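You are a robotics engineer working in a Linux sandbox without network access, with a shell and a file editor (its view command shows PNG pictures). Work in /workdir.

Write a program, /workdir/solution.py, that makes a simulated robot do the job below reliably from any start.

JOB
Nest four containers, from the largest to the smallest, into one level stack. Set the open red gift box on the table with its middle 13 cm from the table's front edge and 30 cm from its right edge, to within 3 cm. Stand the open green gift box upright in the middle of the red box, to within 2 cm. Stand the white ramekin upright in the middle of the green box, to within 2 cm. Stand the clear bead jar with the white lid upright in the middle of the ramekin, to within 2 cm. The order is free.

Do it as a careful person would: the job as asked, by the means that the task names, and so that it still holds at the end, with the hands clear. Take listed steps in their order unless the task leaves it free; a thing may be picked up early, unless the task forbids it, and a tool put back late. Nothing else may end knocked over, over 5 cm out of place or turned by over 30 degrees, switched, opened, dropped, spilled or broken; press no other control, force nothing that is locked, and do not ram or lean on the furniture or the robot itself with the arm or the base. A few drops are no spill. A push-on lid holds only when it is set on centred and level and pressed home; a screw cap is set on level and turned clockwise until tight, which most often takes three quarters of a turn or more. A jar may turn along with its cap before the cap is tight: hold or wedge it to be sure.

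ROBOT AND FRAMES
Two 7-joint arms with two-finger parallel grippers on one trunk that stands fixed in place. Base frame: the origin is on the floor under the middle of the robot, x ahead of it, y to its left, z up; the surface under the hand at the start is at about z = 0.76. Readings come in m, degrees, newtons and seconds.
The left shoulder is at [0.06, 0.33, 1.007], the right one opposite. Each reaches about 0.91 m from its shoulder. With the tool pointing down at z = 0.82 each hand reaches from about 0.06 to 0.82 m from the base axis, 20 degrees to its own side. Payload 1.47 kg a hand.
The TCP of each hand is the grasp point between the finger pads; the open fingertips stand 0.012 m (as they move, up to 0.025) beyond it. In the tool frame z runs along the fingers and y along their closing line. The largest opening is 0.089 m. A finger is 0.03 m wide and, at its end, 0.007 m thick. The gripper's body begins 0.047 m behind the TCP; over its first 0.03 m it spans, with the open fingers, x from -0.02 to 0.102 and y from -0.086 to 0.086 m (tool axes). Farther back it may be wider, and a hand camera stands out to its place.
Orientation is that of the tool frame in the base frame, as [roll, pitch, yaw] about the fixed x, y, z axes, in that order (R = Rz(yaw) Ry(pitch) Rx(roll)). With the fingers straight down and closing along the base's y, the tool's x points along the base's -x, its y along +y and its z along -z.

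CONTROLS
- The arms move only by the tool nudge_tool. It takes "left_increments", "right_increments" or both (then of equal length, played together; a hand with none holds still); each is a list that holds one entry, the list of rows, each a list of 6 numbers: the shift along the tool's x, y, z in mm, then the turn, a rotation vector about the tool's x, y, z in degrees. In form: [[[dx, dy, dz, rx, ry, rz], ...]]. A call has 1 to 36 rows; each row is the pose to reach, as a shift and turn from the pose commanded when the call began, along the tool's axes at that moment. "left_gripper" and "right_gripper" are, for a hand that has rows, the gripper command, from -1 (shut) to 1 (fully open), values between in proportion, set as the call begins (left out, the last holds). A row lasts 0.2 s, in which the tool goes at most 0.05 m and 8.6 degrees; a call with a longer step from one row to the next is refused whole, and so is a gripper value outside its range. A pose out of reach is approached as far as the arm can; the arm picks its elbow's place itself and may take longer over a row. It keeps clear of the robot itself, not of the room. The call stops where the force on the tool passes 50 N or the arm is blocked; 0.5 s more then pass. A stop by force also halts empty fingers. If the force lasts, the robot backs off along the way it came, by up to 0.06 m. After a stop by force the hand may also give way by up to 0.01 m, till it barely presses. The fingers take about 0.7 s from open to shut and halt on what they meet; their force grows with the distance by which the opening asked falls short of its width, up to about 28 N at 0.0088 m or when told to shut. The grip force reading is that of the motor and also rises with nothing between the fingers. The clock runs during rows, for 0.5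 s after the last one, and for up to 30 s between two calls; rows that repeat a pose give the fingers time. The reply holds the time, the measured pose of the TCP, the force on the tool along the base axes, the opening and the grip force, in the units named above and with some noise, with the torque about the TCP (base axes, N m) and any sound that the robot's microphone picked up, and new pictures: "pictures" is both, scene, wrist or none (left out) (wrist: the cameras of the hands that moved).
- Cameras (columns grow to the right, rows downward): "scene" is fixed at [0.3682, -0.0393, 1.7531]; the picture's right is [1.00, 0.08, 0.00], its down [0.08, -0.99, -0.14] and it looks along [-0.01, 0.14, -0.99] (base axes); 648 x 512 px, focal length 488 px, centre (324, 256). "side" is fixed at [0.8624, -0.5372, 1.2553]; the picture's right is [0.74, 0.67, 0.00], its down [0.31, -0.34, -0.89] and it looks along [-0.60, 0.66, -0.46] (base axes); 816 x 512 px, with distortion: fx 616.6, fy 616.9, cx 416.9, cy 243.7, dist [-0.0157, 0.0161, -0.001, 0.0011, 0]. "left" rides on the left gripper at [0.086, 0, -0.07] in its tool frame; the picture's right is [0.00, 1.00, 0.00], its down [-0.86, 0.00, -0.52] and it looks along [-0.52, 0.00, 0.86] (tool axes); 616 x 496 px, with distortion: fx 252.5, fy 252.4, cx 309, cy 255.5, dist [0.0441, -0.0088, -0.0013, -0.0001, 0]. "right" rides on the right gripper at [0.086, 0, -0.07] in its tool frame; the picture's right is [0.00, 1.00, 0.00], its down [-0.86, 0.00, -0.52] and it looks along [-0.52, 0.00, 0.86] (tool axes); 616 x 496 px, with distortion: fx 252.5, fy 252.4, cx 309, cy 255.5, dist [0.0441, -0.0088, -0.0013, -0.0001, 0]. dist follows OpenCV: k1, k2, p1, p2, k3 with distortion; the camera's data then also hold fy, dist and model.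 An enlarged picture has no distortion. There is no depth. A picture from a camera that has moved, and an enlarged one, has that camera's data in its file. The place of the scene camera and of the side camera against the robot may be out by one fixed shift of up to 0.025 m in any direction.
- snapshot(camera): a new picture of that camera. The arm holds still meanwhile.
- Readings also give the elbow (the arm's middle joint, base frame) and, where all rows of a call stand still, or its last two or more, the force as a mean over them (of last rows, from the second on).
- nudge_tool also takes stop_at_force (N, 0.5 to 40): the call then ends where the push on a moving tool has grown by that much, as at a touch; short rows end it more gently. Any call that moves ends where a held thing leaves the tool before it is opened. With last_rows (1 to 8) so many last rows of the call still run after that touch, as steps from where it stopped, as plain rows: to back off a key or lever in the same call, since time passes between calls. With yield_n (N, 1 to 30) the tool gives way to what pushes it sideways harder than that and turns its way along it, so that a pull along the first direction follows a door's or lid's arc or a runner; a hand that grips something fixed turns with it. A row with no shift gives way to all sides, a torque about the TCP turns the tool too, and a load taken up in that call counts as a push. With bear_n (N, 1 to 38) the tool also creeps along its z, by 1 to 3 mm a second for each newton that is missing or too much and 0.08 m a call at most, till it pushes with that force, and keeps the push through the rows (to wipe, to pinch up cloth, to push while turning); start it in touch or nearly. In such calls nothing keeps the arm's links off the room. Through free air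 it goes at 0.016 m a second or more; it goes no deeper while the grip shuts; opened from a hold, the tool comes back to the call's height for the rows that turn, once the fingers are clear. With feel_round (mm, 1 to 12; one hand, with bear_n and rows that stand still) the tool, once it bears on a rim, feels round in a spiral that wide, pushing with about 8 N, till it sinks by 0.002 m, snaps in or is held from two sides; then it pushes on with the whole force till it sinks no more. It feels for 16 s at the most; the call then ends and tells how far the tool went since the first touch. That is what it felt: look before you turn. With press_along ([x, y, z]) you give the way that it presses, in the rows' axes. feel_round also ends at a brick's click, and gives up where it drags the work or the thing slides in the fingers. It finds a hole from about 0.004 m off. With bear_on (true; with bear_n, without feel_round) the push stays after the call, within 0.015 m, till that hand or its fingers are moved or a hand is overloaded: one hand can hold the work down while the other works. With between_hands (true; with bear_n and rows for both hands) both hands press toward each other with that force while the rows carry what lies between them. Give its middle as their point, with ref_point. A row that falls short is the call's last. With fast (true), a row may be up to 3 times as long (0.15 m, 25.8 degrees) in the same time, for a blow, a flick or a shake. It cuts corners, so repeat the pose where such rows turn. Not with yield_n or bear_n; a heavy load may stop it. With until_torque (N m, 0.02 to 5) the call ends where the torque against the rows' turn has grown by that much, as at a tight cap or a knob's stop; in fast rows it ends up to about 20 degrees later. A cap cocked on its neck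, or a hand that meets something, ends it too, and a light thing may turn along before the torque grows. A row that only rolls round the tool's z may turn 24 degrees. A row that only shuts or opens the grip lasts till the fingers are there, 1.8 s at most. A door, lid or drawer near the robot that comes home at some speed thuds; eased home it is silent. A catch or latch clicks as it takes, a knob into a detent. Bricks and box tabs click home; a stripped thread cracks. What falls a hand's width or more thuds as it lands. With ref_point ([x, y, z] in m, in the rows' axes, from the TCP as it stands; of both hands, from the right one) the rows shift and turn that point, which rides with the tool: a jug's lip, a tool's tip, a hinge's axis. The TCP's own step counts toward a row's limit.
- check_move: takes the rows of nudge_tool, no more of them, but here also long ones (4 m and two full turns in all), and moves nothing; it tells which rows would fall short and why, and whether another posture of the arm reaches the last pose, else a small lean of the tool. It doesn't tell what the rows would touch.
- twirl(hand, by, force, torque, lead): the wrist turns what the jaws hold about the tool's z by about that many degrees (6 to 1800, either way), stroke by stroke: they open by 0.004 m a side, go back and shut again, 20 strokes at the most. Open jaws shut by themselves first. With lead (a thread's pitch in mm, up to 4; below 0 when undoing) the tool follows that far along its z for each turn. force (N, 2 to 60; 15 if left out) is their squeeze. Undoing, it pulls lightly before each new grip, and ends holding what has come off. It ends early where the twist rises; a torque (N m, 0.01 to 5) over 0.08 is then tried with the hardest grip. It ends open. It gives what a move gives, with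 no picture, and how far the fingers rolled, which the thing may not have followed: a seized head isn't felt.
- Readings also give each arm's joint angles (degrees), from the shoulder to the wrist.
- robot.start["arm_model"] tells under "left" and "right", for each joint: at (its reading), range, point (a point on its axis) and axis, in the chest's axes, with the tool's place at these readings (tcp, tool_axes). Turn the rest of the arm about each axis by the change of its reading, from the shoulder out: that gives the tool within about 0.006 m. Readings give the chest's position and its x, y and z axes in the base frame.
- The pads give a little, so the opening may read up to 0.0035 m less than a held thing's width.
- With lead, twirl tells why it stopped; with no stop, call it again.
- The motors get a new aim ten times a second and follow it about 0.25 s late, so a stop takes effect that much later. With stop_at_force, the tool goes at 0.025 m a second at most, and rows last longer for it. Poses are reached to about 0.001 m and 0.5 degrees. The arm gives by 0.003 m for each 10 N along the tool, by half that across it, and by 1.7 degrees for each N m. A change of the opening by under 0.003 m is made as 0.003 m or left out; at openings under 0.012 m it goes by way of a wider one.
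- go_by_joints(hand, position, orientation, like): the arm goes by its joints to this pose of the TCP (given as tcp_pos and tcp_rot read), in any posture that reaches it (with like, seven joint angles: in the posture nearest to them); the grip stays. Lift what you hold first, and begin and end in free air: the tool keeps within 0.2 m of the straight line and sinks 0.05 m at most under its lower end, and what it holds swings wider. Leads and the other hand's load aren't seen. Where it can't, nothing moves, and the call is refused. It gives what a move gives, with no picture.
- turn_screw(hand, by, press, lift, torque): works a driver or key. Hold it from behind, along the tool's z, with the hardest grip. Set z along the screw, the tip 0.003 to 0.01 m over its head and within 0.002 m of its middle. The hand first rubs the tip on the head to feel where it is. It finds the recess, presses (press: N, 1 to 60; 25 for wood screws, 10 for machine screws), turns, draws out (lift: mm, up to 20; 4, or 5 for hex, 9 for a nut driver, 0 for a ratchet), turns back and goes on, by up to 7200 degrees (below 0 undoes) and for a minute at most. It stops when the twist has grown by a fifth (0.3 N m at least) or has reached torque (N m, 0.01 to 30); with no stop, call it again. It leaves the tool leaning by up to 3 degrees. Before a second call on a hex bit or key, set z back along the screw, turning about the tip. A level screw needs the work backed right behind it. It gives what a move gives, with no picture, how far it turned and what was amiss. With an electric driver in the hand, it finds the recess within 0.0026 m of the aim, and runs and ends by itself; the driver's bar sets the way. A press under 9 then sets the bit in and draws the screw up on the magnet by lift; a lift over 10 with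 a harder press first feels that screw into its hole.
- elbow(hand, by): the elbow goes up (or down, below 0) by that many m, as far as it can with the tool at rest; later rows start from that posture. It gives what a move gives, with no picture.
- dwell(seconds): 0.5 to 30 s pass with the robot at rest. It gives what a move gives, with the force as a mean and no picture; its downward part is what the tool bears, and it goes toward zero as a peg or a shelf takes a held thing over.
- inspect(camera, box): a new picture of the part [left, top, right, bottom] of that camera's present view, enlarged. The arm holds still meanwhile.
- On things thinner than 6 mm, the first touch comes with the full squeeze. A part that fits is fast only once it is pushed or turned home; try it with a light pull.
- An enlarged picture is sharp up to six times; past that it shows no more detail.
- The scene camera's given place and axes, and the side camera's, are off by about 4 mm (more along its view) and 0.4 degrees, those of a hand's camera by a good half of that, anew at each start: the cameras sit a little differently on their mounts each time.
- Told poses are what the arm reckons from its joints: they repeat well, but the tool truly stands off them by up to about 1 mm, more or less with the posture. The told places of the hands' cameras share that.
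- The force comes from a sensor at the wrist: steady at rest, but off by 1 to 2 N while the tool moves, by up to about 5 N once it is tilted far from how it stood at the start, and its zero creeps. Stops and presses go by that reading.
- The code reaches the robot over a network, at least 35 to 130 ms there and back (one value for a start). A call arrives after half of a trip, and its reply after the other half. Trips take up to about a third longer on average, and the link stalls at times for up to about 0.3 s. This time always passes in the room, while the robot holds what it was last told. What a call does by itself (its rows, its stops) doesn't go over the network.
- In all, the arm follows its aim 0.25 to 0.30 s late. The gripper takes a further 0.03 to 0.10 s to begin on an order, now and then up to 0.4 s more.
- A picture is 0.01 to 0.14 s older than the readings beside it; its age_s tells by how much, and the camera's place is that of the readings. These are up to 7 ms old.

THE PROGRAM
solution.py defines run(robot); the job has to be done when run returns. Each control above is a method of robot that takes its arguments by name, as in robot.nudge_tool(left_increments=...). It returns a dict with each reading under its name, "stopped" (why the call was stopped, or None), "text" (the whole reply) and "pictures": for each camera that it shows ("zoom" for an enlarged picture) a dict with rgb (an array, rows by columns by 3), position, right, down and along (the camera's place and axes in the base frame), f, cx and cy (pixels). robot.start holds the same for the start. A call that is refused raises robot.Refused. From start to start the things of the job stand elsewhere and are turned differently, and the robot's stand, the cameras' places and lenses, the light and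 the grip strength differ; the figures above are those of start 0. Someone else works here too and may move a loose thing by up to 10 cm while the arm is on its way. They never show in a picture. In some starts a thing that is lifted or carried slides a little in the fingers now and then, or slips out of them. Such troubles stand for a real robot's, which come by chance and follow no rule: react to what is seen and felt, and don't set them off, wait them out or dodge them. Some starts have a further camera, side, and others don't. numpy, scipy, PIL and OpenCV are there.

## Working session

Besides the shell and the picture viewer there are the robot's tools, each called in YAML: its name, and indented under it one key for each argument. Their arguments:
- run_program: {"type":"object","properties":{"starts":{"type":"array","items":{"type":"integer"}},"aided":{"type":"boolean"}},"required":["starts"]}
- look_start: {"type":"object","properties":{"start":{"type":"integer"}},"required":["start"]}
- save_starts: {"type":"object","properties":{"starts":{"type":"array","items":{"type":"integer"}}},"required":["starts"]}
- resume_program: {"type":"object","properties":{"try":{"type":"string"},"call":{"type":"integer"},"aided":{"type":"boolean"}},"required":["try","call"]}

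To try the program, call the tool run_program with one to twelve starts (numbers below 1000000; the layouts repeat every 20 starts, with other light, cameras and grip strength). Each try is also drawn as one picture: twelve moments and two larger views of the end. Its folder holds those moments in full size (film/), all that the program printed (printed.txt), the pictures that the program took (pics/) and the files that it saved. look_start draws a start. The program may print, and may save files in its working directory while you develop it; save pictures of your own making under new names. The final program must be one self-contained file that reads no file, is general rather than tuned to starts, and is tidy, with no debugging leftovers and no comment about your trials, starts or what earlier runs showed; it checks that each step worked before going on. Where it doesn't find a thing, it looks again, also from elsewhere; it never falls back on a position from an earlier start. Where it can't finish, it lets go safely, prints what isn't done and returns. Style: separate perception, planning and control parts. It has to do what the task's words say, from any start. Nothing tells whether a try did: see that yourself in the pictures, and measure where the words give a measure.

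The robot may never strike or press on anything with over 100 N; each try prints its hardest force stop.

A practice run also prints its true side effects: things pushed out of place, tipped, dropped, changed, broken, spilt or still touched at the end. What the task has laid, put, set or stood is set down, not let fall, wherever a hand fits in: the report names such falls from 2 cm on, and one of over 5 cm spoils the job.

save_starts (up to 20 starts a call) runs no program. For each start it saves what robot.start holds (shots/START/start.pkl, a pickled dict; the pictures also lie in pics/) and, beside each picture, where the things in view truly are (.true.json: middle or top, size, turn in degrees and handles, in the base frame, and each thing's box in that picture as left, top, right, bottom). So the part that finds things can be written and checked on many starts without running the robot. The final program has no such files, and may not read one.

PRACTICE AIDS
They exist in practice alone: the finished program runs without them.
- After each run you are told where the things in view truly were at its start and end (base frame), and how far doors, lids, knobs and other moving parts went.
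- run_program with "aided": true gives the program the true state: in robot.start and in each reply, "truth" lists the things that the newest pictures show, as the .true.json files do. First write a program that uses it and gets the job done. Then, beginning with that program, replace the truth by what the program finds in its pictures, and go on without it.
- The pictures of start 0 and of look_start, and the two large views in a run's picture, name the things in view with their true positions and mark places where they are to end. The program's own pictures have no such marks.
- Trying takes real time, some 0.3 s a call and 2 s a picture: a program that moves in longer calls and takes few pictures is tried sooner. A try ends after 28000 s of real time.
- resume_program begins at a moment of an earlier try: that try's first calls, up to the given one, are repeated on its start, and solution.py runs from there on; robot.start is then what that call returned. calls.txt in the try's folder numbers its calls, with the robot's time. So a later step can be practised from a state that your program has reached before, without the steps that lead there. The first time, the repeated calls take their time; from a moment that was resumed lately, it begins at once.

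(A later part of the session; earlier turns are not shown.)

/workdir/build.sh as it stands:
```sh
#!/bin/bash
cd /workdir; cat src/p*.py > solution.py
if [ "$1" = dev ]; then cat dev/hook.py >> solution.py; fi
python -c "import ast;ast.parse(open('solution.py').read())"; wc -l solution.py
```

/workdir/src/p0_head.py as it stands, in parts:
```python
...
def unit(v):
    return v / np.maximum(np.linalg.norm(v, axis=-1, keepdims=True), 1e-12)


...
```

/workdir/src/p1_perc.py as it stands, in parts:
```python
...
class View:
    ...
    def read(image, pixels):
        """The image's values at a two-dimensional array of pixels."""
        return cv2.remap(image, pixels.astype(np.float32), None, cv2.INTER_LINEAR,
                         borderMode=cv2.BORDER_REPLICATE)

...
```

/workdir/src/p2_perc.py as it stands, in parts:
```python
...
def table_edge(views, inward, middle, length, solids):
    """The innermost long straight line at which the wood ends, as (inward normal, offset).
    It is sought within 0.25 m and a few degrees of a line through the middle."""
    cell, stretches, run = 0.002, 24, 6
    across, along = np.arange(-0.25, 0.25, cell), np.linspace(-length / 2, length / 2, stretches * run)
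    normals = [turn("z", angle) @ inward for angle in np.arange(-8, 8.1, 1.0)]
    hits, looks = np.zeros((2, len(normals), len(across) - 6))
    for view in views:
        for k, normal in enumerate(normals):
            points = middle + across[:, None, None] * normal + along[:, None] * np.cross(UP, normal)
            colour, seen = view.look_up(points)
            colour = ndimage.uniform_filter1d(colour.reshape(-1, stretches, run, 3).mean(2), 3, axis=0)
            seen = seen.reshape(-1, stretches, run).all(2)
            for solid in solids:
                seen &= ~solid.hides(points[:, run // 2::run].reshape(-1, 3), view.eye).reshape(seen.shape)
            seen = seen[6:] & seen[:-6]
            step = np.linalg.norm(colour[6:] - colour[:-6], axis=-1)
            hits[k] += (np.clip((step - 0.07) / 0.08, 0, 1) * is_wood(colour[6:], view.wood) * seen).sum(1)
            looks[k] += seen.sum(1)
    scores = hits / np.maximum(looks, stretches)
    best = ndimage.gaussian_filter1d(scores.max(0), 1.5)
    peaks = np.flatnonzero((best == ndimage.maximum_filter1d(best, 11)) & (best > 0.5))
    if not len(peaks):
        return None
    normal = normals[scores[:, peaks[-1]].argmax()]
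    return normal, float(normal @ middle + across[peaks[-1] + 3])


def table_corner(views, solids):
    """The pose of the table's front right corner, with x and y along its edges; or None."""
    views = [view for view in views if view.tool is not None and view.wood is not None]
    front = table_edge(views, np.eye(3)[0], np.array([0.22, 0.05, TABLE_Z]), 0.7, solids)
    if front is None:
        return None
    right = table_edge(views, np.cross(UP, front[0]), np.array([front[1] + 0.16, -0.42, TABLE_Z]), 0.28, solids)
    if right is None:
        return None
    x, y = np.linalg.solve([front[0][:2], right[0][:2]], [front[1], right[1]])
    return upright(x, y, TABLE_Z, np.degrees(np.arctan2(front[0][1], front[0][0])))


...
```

```bash
cd /workdir; python - <<'E'
s=open('src/p2_perc.py').read()
old=s[s.index("    normal = normals[scores[:, peaks[-1]].argmax()]"):s.index("def table_corner")]
s=s.replace(old,'''    near = np.abs(np.arange(len(best)) - peaks[-1]) <= 8
    weights = np.maximum(scores * near - 0.85 * (scores * near).max(), 0)
    normal = unit(weights.sum(1) @ normals)
    return normal, float(normal @ middle + np.average(across[3:-3], weights=weights.sum(0)))


''')
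open('src/p2_perc.py','w').write(s)
E
cd dev; python t13.py 2>&1 | grep -v "box\|jar\|ramekin"; cd ..; ./build.sh dev
```

```text
[array([-0.0001,  0.0021]), array([-0.0008,  0.0009]), array([0.0013, 0.0015]), array([0.0032, 0.0036])] 3.7911999225616455
[ 0.25169826 -0.3979936 ] 0.17198251883300758 0.5975427627563477
carve 0.16855311393737793
[array([0.0002, 0.0009]), array([-0.0003,  0.0001]), array([-0.0005,  0.0016]), array([-0.0016,  0.0014])] 3.0947072505950928
[ 0.24977774 -0.34826178] -0.06265845156557222 0.5939686298370361
carve 0.1567823886871338
[Errno 2] No such file or directory: '/workdir/runs/004_start8/log.pkl'
1301 solution.py
```

run_program:
  starts: [3,4]
  aided: true

```text
start 3: the program ran to its end; ended at 166 s after 101 calls; force stops 0; side effects: none; picture: runs/005_start3/film.png
truly, at the start (base frame, m): gift box middle [0.43, 0.17, 0.781], turned -90.0 degrees; table front strip top [0.435, 0.55, 0.76], turned -90.0 degrees; gift box middle [0.392, 0.329, 0.786], turned -90.0 degrees; gift box top [0.43, 0.17, 0.764], turned -90.0 degrees; ramekin middle [0.457, -0.231, 0.783], turned -77.0 degrees; green parcel top [0.392, 0.329, 0.764], turned -90.0 degrees; bead jar middle [0.71, 0.024, 0.8], turned -63.0 degrees; dish top [0.457, -0.231, 0.768], turned -77.0 degrees; embossing folder lid middle [0.689, -0.154, 0.798], turned to -0.0 degrees (shut 0.0, open 115.0); press bed middle [0.69, -0.155, 0.791], slid to 0.0 (shut 0.0, open 0.21); steel tweezers middle [0.662, 0.232, 0.764], turned 177.0 degrees; tweezer leg middle [0.671, 0.237, 0.764], turned to -0.0 degrees (shut 0.0, open 5.0); gem picker pen middle [0.662, 0.29, 0.765], turned 83.0 degrees; bead jar lid middle [0.71, 0.024, 0.838], turned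 -63.0 degrees; press crank middle [0.815, -0.253, 0.884], turned to 0.0 degrees (shut 0.0, open 360.0); green card offcut middle [0.71, -0.295, 0.76], turned -19.0 degrees
truly, at the end (base frame, m): gift box middle [0.428, -0.05, 0.781], turned -90.0 degrees; table front strip top [0.435, 0.55, 0.76], turned -90.0 degrees; gift box middle [0.432, -0.051, 0.79], turned -90.0 degrees; gift box top [0.428, -0.05, 0.764], turned -90.0 degrees; ramekin middle [0.432, -0.054, 0.791], turned -77.0 degrees; green parcel top [0.432, -0.051, 0.768], turned -90.0 degrees; bead jar middle [0.431, -0.055, 0.816], turned -63.0 degrees; dish top [0.432, -0.054, 0.776], turned -77.0 degrees
truly, parts that move: embossing folder lid turns from 0 (shut) to 115 (open) degrees: -0 at the start, -0 to -0 on the way, -0 at the end; press bed slides from 0 (shut) to 210 (open) mm: 0 at the start, 0 to 0 on the way, 0 at the end; tweezer leg turns from 0 (shut) to 5 (open) degrees: -0 at the start, -0 to -0 on the way, -0 at the end; press crank turns from 0 (shut) to 360 (open) degrees: 0 at the start, 0 to 0 on the way, 0 at the end; gold gem box lid turns from 0 (shut) to 150 (open) degrees: -0 at the start, -0 to -0 on the way, -0 at the end; press roller turns from 0 (shut) to 360 (open) degrees: 0 at the start, 0 to 0 on the way, 0 at the end; star punch lever turns from 0 (shut) to 21 (open) degrees: -0 at the start, -0 to -0 on the way, -0 at the end; hole punch lever turns from 0 (shut) to 21 (open) degrees: -0 at the start, -0 to -0 on the way, -0 at the end
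Looking again: the red box is no longer where it was.
All four containers are nested in their place.
time 166 cpu 12

start 4: the program ran to its end; ended at 151 s after 93 calls; force stops 0; side effects: none; picture: runs/005_start4/film.png
truly, at the start (base frame, m): gift box middle [0.38, 0.12, 0.781], turned -90.0 degrees; table front strip top [0.385, 0.5, 0.76], turned -90.0 degrees; gift box middle [0.408, 0.281, 0.786], turned -90.0 degrees; gift box top [0.38, 0.12, 0.764], turned -90.0 degrees; ramekin middle [0.354, -0.279, 0.783], turned -28.0 degrees; green parcel top [0.408, 0.281, 0.764], turned -90.0 degrees; bead jar middle [0.527, 0.097, 0.8], turned 169.0 degrees; dish top [0.354, -0.279, 0.768], turned -28.0 degrees; bead jar lid middle [0.527, 0.097, 0.838], turned 169.0 degrees; embossing folder lid middle [0.639, -0.204, 0.798], turned to -0.0 degrees (shut 0.0, open 115.0); press bed middle [0.64, -0.205, 0.791], slid to 0.0 (shut 0.0, open 0.21); press crank middle [0.765, -0.303, 0.884], turned to 0.0 degrees (shut 0.0, open 360.0); steel tweezers middle [0.612, 0.182, 0.764], turned 177.0 degrees; tweezer leg middle [0.621, 0.187, 0.764], turned to -0.0 degrees (shut 0.0, open 5.0); green card offcut middle [0.66, -0.345, 0.76], turned -19.0 degrees; gem picker pen middle [0.612, 0.24, 0.765], turned 83.0 degrees
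truly, at the end (base frame, m): gift box middle [0.383, -0.098, 0.781], turned -90.0 degrees; gift box middle [0.387, -0.099, 0.79], turned -90.0 degrees; gift box top [0.383, -0.098, 0.764], turned -90.0 degrees; ramekin middle [0.386, -0.101, 0.791], turned -29.0 degrees; green parcel top [0.387, -0.099, 0.768], turned -90.0 degrees; bead jar middle [0.385, -0.101, 0.816], turned 169.0 degrees; dish top [0.386, -0.101, 0.776], turned -29.0 degrees; bead jar lid middle [0.385, -0.101, 0.854], turned 169.0 degrees
truly, parts that move: embossing folder lid turns from 0 (shut) to 115 (open) degrees: -0 at the start, -0 to -0 on the way, -0 at the end; press bed slides from 0 (shut) to 210 (open) mm: 0 at the start, 0 to 0 on the way, 0 at the end; press crank turns from 0 (shut) to 360 (open) degrees: 0 at the start, 0 to 0 on the way, 0 at the end; tweezer leg turns from 0 (shut) to 5 (open) degrees: -0 at the start, -0 to -0 on the way, -0 at the end; gold gem box lid turns from 0 (shut) to 150 (open) degrees: -0 at the start, -0 to -0 on the way, -0 at the end; press roller turns from 0 (shut) to 360 (open) degrees: 0 at the start, 0 to 0 on the way, 0 at the end; silver gem box lid turns from 0 (shut) to 150 (open) degrees: -0 at the start, -0 to -0 on the way, -0 at the end; hole punch lever turns from 0 (shut) to 21 (open) degrees: -0 at the start, -0 to -0 on the way, -0 at the end
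All four containers are nested in their place.
time 151 cpu 12
```

```bash
cd /workdir; grep -v "^picture" runs/005_start3/debug.txt | cut -c1-200 | head -150
```

```text
t3 right n10 g1.0 -> [0.3373, -0.4795, 1.0501] [179.9, 0.1, 151.9] w0.089 F[-0.1, 0.2, -0.4] 
t4 left n4 g1.0 -> [0.3398, 0.2006, 1.0798] [-180.0, 0.0, -180.0] w0.089 F[-0.1, 0.0, -0.5] 
t7 left n9 g1.0 -> [0.3374, 0.4798, 1.0496] [179.9, -0.2, -151.7] w0.089 F[0.1, -0.1, 0.1] 
t9 right n7 g1.0 -> [0.341, -0.2598, 1.0801] [-179.8, 0.0, 179.8] w0.089 F[-0.2, -0.3, 0.2] 
   locate red box: [0.4296, 0.1696, 0.7601] yaw -0.2 tilt 0.0 TRUE [0.43, 0.17] z0.76 yaw -90.0 tilt 0
   locate green box: [0.3918, 0.3277, 0.7601] yaw 89.9 tilt 0.0 TRUE [0.392, 0.329] z0.76 yaw -90.0 tilt 0
   locate ramekin: [0.457, -0.2313, 0.76] yaw 0.0 tilt 0.0 TRUE [0.457, -0.231] z0.76 yaw -77.0 tilt 0
   locate bead jar: [0.7107, 0.0224, 0.76] yaw -0.0 tilt 0.0 TRUE [0.71, 0.024] z0.76 yaw -63.0 tilt 0
t20 right n7 g1.0 -> [0.3376, -0.4795, 1.0484] [179.7, -0.2, 151.6] w0.089 F[0.0, 0.2, -0.1] 
t24 left n10 g1.0 -> [0.4506, 0.1697, 0.981] [180.0, 0.4, -180.0] w0.089 F[-0.1, 0.2, -0.2] 
      fit s1.00 v1.00 c0.25 [0.43, 0.1699, 0.76] yaw -0.2 tilt 0.0
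   track red box: [0.43, 0.1699, 0.76] yaw -0.2 tilt 0.0 TRUE [0.43, 0.17] z0.76 yaw -90.0 tilt 0
check every row is in reach
PLAN red box left cost 0.47 heading -0 lean 0 goal [0.4298, -0.05, 0.76] yaw -0.0 tilt 0.0
t26 left n3 g-0.64 -> [0.4295, 0.1001, 0.9799] [-179.9, -0.3, 179.9] w0.0157 F[-0.2, 0.3, -0.2] 
t27 left n1 g -> [0.4306, 0.1022, 0.9396] [179.9, 0.0, 179.9] w0.0157 F[0.0, 0.4, -0.3] 
t31 left n18 g -> [0.4296, 0.101, 0.8512] [179.9, 0.0, 179.9] w0.0157 F[-0.3, 0.1, 0.1] 
      fit s0.23 v0.85 c0.13 [0.4283, 0.1699, 0.7599] yaw -0.7 tilt 0.0
      fit s0.22 v0.85 c0.13 [0.4283, 0.1699, 0.7596] yaw -0.7 tilt 0.0
   track red box: None TRUE [0.428, 0.111] z0.76 yaw -91.0 tilt 0
SETBACK the red box is no longer where it was
t33 left n6 g -> [0.4287, 0.1013, 0.9803] [179.9, 0.1, 179.9] w0.0157 F[-0.1, -0.1, -0.3] 
t34 left n3 g1.0 -> [0.4503, 0.1701, 0.9791] [-180.0, -0.3, 179.7] w0.089 F[-0.1, 0.0, 0.1] 
      fit s0.15 v1.00 c0.03 [0.4283, 0.1711, 0.7601] yaw -1.6 tilt 0.0
      fit s0.16 v1.00 c0.03 [0.4284, 0.1713, 0.7611] yaw -1.5 tilt 0.9
   track red box: None TRUE [0.426, 0.071] z0.76 yaw -91.0 tilt 0
      fit s1.00 v1.00 c0.37 [0.4258, 0.0715, 0.7605] yaw -1.3 tilt 0.1
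      fit s0.00 v0.00 c0.00 [0.377, 0.332, 0.76] yaw 0.0 tilt 0.0
      fit s0.44 v0.96 c-0.09 [0.4118, 0.3375, 0.76] yaw -0.3 tilt 0.0
   seek red box: [0.4258, 0.0715, 0.7605] yaw -1.3 tilt 0.1 TRUE [0.426, 0.071] z0.76 yaw -91.0 tilt 0
check every row is in reach
PLAN red box left cost 0.44 heading -1 lean 0 goal [0.4298, -0.05, 0.76] yaw -0.0 tilt 0.0
t36 left n2 g-0.64 -> [0.4283, 0.1392, 0.9806] [-179.9, 0.4, 178.8] w0.0157 F[0.0, 0.2, 0.2] 
t37 left n2 g -> [0.427, 0.1411, 0.9386] [-179.8, -0.2, 178.8] w0.0157 F[-0.3, 0.2, 0.2] 
t41 left n18 g -> [0.4273, 0.14, 0.8512] [-179.8, -0.2, 178.8] w0.0157 F[-0.2, 0.1, 0.2] 
      fit s0.97 v0.85 c0.46 [0.4259, 0.0715, 0.7605] yaw -1.3 tilt 0.1
   track red box: [0.4259, 0.0715, 0.7605] yaw -1.3 tilt 0.1 TRUE [0.426, 0.071] z0.76 yaw -91.0 tilt 0
t44 left n13 g -> [0.4276, 0.1397, 0.795] [-179.9, 0.3, 178.8] w0.0157 F[-0.2, 0.1, 0.1] 
      fit s0.97 v0.42 c0.60 [0.4259, 0.0716, 0.7604] yaw -1.2 tilt 0.1
   track red box: [0.4259, 0.0716, 0.7604] yaw -1.2 tilt 0.1 TRUE [0.426, 0.071] z0.76 yaw -91.0 tilt 0
t46 left n4 g-1.0 -> [0.4275, 0.1397, 0.7948] [180.0, 0.3, 178.8] w0.0029 F[-0.2, 0.2, 0.2] 
t48 left n3 g -> [0.4271, 0.14, 0.8152] [180.0, 0.3, 178.8] w0.0029 F[-0.3, 0.1, -0.7] 
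      fit s1.00 v0.21 c0.76 [0.4269, 0.0712, 0.7803] yaw -1.3 tilt 1.2
   held_pose red box: [0.4269, 0.0712, 0.7803] yaw -1.3 tilt 1.2 TRUE [0.426, 0.071] z0.78 yaw -91.0 tilt 0 hold [ -1.1 -68.8  34.9]
t50 left n10 g -> [0.4289, 0.0179, 0.8101] [179.9, -0.8, 179.7] w0.0029 F[-0.3, 0.0, -0.3] 
t52 left n6 g -> [0.4296, 0.0196, 0.7959] [-179.8, -0.8, 179.9] w0.0029 F[-0.2, 0.5, -0.1] stopped in row 5 (left hand): the force on the tool changed by as much as w
t54 left n4 g-0.64 -> [0.4295, 0.0195, 0.7959] [-179.8, -0.9, 179.9] w0.016 F[-0.3, 0.2, 0.0] 
t56 left n8 g -> [0.4327, 0.0199, 0.9801] [-179.8, -0.8, 179.9] w0.016 F[0.1, 0.4, -0.1] 
t57 left n3 g1.0 -> [0.4502, -0.0497, 0.9789] [179.9, -0.3, 179.9] w0.089 F[0.1, 0.6, 0.0] 
      fit s1.00 v1.00 c0.23 [0.4288, -0.0504, 0.7601] yaw -0.3 tilt 0.0
   track red box: [0.4288, -0.0504, 0.7601] yaw -0.3 tilt 0.0 TRUE [0.428, -0.05] z0.76 yaw -90.0 tilt 0
      fit s1.00 v1.00 c0.23 [0.4288, -0.0504, 0.7601] yaw -0.3 tilt 0.0
   track red box: [0.4288, -0.0504, 0.7601] yaw -0.3 tilt 0.0 TRUE [0.428, -0.05] z0.76 yaw -90.0 tilt 0
t60 left n11 g1.0 -> [0.4101, 0.3275, 0.9808] [-179.9, -0.2, -179.7] w0.089 F[-0.1, 0.1, 0.1] 
      fit s1.00 v1.00 c0.05 [0.3917, 0.3292, 0.7598] yaw 89.8 tilt 0.0
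   track green box: [0.3917, 0.3292, 0.7598] yaw 89.8 tilt 0.0 TRUE [0.392, 0.329] z0.76 yaw -90.0 tilt 0
check every row is in reach
PLAN green box left cost 0.16 heading 90 lean 0 goal [0.4298, -0.05, 0.76] yaw -0.0 tilt 0.0
t64 left n14 g-0.64 -> [0.3437, 0.3298, 0.9793] [-179.7, 0.2, -90.1] w0.0157 F[-0.2, 0.2, -0.1] 
t65 left n1 g -> [0.3429, 0.3286, 0.9405] [179.8, 0.0, -90.1] w0.0157 F[-0.1, 0.0, 0.2] 
t69 left n17 g -> [0.3435, 0.3293, 0.8594] [179.9, 0.0, -90.1] w0.0157 F[-0.3, 0.1, 0.1] 
      fit s0.94 v0.86 c0.15 [0.3911, 0.3288, 0.7601] yaw 90.1 tilt 0.0
   track green box: [0.3911, 0.3288, 0.7601] yaw 90.1 tilt 0.0 TRUE [0.392, 0.329] z0.76 yaw -90.0 tilt 0
t72 left n13 g -> [0.3426, 0.3287, 0.7992] [-179.6, -0.3, -90.1] w0.0157 F[-0.2, 0.1, 0.1] 
      fit s1.00 v0.51 c0.26 [0.3911, 0.3295, 0.7603] yaw 89.8 tilt 0.0
   track green box: [0.3911, 0.3295, 0.7603] yaw 89.8 tilt 0.0 TRUE [0.392, 0.329] z0.76 yaw -90.0 tilt 0
t74 left n4 g-1.0 -> [0.3427, 0.3287, 0.7994] [-179.7, -0.3, -90.1] w0.0029 F[-0.4, -0.1, 0.1] 
t75 left n3 g -> [0.3421, 0.3288, 0.8193] [-179.6, -0.3, -90.1] w0.0029 F[-0.4, 0.2, -1.0] 
      fit s0.96 v0.34 c0.26 [0.3904, 0.3289, 0.7803] yaw 89.6 tilt 0.2
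   held_pose green box: [0.3904, 0.3289, 0.7803] yaw 89.6 tilt 0.2 TRUE [0.391, 0.329] z0.78 yaw -90.0 tilt 0 hold [ -0.4 -48.   39.3]
t79 left n14 g -> [0.3329, 0.1494, 0.8145] [-179.7, -0.3, -90.1] w0.0029 F[-0.4, 0.4, -0.6] 
      fit s1.00 v0.34 c0.26 [0.3812, 0.1495, 0.7755] yaw 89.7 tilt 0.2
   held_pose green box: [0.3812, 0.1495, 0.7755] yaw 89.7 tilt 0.2 TRUE [0.382, 0.149] z0.775 yaw -90.0 tilt 0 hold [ -0.4 -48.1  39.3]
t83 left n17 g -> [0.3848, -0.0508, 0.8566] [-179.7, 0.2, -90.1] w0.0029 F[-0.1, 0.0, -0.8] 
      fit s1.00 v0.35 c0.25 [0.4329, -0.0501, 0.8172] yaw 89.8 tilt 0.5
   held_pose green box: [0.4329, -0.0501, 0.8172] yaw 89.8 tilt 0.5 TRUE [0.434, -0.051] z0.816 yaw -90.0 tilt 1 hold [ -0.6 -47.9  39.7]
      fit s0.97 v0.42 c0.60 [0.4273, -0.05, 0.76] yaw -0.3 tilt 0.0
   track red box: [0.4273, -0.05, 0.76] yaw -0.3 tilt 0.0 TRUE [0.428, -0.05] z0.76 yaw -90.0 tilt 0
t84 left n1 g -> [0.3836, -0.05, 0.8532] [-179.6, -0.4, -90.1] w0.0029 F[-0.4, 0.3, -0.5] 
t87 left n13 g -> [0.3829, -0.0506, 0.8036] [-179.6, -0.4, -90.1] w0.0029 F[-0.3, 0.4, 0.3] stopped in row 13 (left hand): the force on the tool changed by as much as 
t88 left n4 g-0.77 -> [0.3829, -0.0507, 0.8036] [-179.6, -0.4, -90.1] w0.0099 F[-0.2, 0.3, 0.1] 
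t90 left n8 g -> [0.3819, -0.0497, 0.9796] [-179.7, -0.4, -90.1] w0.0099 F[0.1, -0.1, 0.3] 
t94 left n14 g1.0 -> [0.4512, -0.0506, 0.9804] [-179.9, -0.1, 179.9] w0.089 F[-0.3, 0.4, -0.2] 
      fit s0.92 v1.00 c0.07 [0.4323, -0.0506, 0.7643] yaw 89.6 tilt 0.0
   track green box: [0.4323, -0.0506, 0.7643] yaw 89.6 tilt 0.0 TRUE [0.432, -0.051] z0.764 yaw -90.0 tilt 0
      fit s0.92 v1.00 c0.07 [0.4323, -0.0506, 0.7643] yaw 89.6 tilt 0.0
   track green box: [0.4323, -0.0506, 0.7643] yaw 89.6 tilt 0.0 TRUE [0.432, -0.051] z0.764 yaw -90.0 tilt 0
      fit s0.50 v0.57 c0.29 [0.4282, -0.0498, 0.76] yaw -0.2 tilt 0.0
      fit s0.50 v0.57 c0.28 [0.4287, -0.05, 0.76] yaw -0.2 tilt 0.7
   track red box: None TRUE [0.428, -0.05] z0.76 yaw -90.0 tilt 0
t98 left n15 g1.0 -> [0.3383, 0.4796, 1.052] [179.9, 0.3, -151.8] w0.089 F[-0.2, 0.2, 0.1] 
t100 right n9 g1.0 -> [0.4767, -0.2313, 0.9804] [-179.7, 0.2, -179.8] w0.089 F[0.0, -0.2, 0.2] 
      fit s1.00 v1.00 c0.28 [0.4567, -0.231, 0.7599] yaw 0.0 tilt 0.0
   track ramekin: [0.4567, -0.231, 0.7599] yaw 0.0 tilt 0.0 TRUE [0.457, -0.231] z0.76 yaw -77.0 tilt 0
check every row is in reach
PLAN ramekin right cost 0.08 heading 0 lean 3 goal [0.4298, -0.05, 0.76] yaw -0.0 tilt 0.0
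t102 right n3 g-0.46 -> [0.4563, -0.1816, 0.9805] [-177.2, -0.3, 179.7] w0.024 F[0.0, -0.2, 0.0] 
t103 right n2 g -> [0.4564, -0.1844, 0.9398] [-177.0, 0.2, -179.8] w0.024 F[-0.1, -0.3, 0.1] 
t107 right n18 g -> [0.457, -0.1875, 0.8541] [-177.0, 0.1, -179.8] w0.024 F[-0.1, -0.1, 0.0] 
      fit s0.97 v0.89 c0.19 [0.457, -0.231, 0.7602] yaw 0.1 tilt 0.0
   track ramekin: [0.457, -0.231, 0.7602] yaw 0.1 tilt 0.0 TRUE [0.457, -0.231] z0.76 yaw -77.0 tilt 0
t110 right n11 g -> [0.457, -0.191, 0.8013] [-176.9, -0.5, 179.6] w0.024 F[-0.3, 0.2, 0.0] 
      fit s1.00 v0.76 c0.19 [0.4572, -0.2311, 0.7608] yaw 0.1 tilt 0.1
   track ramekin: [0.4572, -0.2311, 0.7608] yaw 0.1 tilt 0.1 TRUE [0.457, -0.231] z0.76 yaw -77.0 tilt 0
t112 right n4 g-1.0 -> [0.4567, -0.1911, 0.802] [-177.0, -0.4, 179.7] w0.008 F[-0.8, -0.2, 0.4] 
t113 right n3 g -> [0.4565, -0.1905, 0.8218] [-177.0, -0.4, 179.7] w0.008 F[-0.1, 0.3, -1.8] 
      fit s1.00 v0.67 c0.14 [0.4563, -0.2304, 0.7802] yaw 0.0 tilt 0.3
   held_pose ramekin: [0.4563, -0.2304, 0.7802] yaw 0.0 tilt 0.3 TRUE [0.457, -0.23] z0.78 yaw -77.0 tilt 0 hold [ -0.3 -37.6  43.7]
t118 right n16 g -> [0.4323, -0.0152, 0.8743] [-177.1, 0.0, 179.6] w0.008 F[0.1, 0.2, -1.9] 
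      fit s0.95 v0.66 c0.10 [0.4325, -0.0549, 0.8324] yaw -0.1 tilt 0.5
   held_pose ramekin: [0.4325, -0.0549, 0.8324] yaw -0.1 tilt 0.5 TRUE [0.433, -0.055] z0.832 yaw -77.0 tilt 0 hold [ -0.5 -37.5  43.9]
      fit s0.95 v0.54 c0.16 [0.4314, -0.0499, 0.7646] yaw 90.0 tilt 0.1
   track green box: [0.4314, -0.0499, 0.7646] yaw 90.0 tilt 0.1 TRUE [0.432, -0.051] z0.764 yaw -90.0 tilt 0
      fit s0.93 v0.33 c0.71 [0.4277, -0.0496, 0.7601] yaw 0.2 tilt 0.0
   track red box: [0.4277, -0.0496, 0.7601] yaw 0.2 tilt 0.0 TRUE [0.428, -0.05] z0.76 yaw -90.0 tilt 0
t118 right n1 g -> [0.4308, -0.0138, 0.8701] [-176.5, 0.2, 179.7] w0.008 F[0.2, 0.1, -1.7] 
t122 right n15 g -> [0.4313, -0.0145, 0.8102] [-176.6, -0.5, 179.6] w0.008 F[-0.3, -0.2, -1.8] stopped in row 15 (right hand): the force on the tool changed by as much as
t124 right n4 g-0.66 -> [0.4313, -0.0144, 0.8103] [-176.6, -0.5, 179.6] w0.0154 F[-0.3, 0.0, 0.2] 
t126 right n7 g -> [0.4318, -0.004, 0.9798] [-176.7, -0.4, 179.6] w0.0154 F[0.2, 0.1, 0.1] 
t127 right n3 g1.0 -> [0.4521, -0.0547, 0.9801] [-180.0, 0.1, -179.9] w0.0883 F[0.3, -0.3, -0.2] 
      fit s1.00 v1.00 c0.01 [0.4312, -0.054, 0.768] yaw -0.1 tilt 0.0
   track ramekin: [0.4312, -0.054, 0.768] yaw -0.1 tilt 0.0 TRUE [0.431, -0.054] z0.768 yaw -77.0 tilt 0
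      fit s0.80 v1.00 c0.05 [0.4313, -0.0506, 0.7644] yaw 89.9 tilt 0.0
   track green box: [0.4313, -0.0506, 0.7644] yaw 89.9 tilt 0.0 TRUE [0.432, -0.051] z0.764 yaw -90.0 tilt 0
      fit s0.49 v0.57 c0.28 [0.4276, -0.0497, 0.76] yaw 0.1 tilt 0.0
      fit s0.49 v0.57 c0.30 [0.4274, -0.0497, 0.7597] yaw 0.1 tilt 0.3
   track red box: None TRUE [0.428, -0.05] z0.76 yaw -90.0 tilt 0
      fit s1.00 v1.00 c0.01 [0.4312, -0.054, 0.768] yaw -0.2 tilt 0.0
   track ramekin: [0.4312, -0.054, 0.768] yaw -0.2 tilt 0.0 TRUE [0.431, -0.054] z0.768 yaw -77.0 tilt 0
t130 right n13 g1.0 -> [0.3358, -0.4794, 1.0505] [-180.0, -0.1, 151.5] w0.0883 F[-0.1, 0.0, 0.2] 
t134 left n15 g1.0 -> [0.6198, 0.0218, 0.9804] [179.9, 0.1, 179.9] w0.089 F[-0.3, 0.3, 0.6] 
      fit s0.91 v1.00 c0.45 [0.7105, 0.024, 0.7601] yaw -0.0 tilt 0.0
   track bead jar: [0.7105, 0.024, 0.7601] yaw -0.0 tilt 0.0 TRUE [0.71, 0.024] z0.76 yaw -63.0 tilt 0
check every row is in reach
PLAN bead jar left cost 0.21 heading -0 lean 12 goal [0.4298, -0.05, 0.76] yaw -0.0 tilt 0.0
t136 left n3 g0.887 -> [0.6782, 0.0242, 0.9799] [-180.0, 11.7, -180.0] w0.0835 F[-0.8, -0.1, 1.1] 
t137 left n2 g -> [0.687, 0.0243, 0.9395] [179.9, 12.2, -180.0] w0.0835 F[-0.4, 0.1, 1.1] 
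t140 left n11 g -> [0.6978, 0.0238, 0.8864] [179.9, 12.2, -180.0] w0.0835 F[-0.5, -0.1, 0.9] 
      fit s0.99 v1.00 c0.45 [0.7102, 0.0244, 0.76] yaw -0.0 tilt 0.0
   track bead jar: [0.7102, 0.0244, 0.76] yaw -0.0 tilt 0.0 TRUE [0.71, 0.024] z0.76 yaw -63.0 tilt 0
t143 left n13 g -> [0.7096, 0.0231, 0.8276] [-179.9, 11.8, 180.0] w0.0835 F[-0.5, 0.0, 1.1] 
      fit s0.92 v0.98 c0.20 [0.7104, 0.0243, 0.7598] yaw -0.1 tilt 0.0
   track bead jar: [0.7104, 0.0243, 0.7598] yaw -0.1 tilt 0.0 TRUE [0.71, 0.024] z0.76 yaw -63.0 tilt 0
t145 left n4 g-1.0 -> [0.7096, 0.0236, 0.8276] [-179.6, 11.9, -179.9] w0.0611 F[-0.7, 0.2, 1.7] 
t146 left n3 g -> [0.7095, 0.0235, 0.8469] [-179.4, 11.8, -179.9] w0.0611 F[-0.7, -0.2, 0.0] 
      fit s0.95 v0.60 c0.23 [0.7107, 0.0231, 0.7794] yaw -0.0 tilt 0.8
   held_pose bead jar: [0.7107, 0.0231, 0.7794] yaw -0.0 tilt 0.8 TRUE [0.71, 0.023] z0.779 yaw -63.0 tilt 1 hold [12.6  0.3 66.4]
t149 left n11 g -> [0.577, -0.0131, 0.8443] [-179.9, 11.9, -179.9] w0.0611 F[-0.4, -0.2, -0.2] 
      fit s0.93 v0.61 c0.31 [0.5784, -0.0132, 0.7763] yaw 0.1 tilt 0.5
   held_pose bead jar: [0.5784, -0.0132, 0.7763] yaw 0.1 tilt 0.5 TRUE [0.577, -0.013] z0.776 yaw -63.0 tilt 0 hold [12.7  0.1 66.9]
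```

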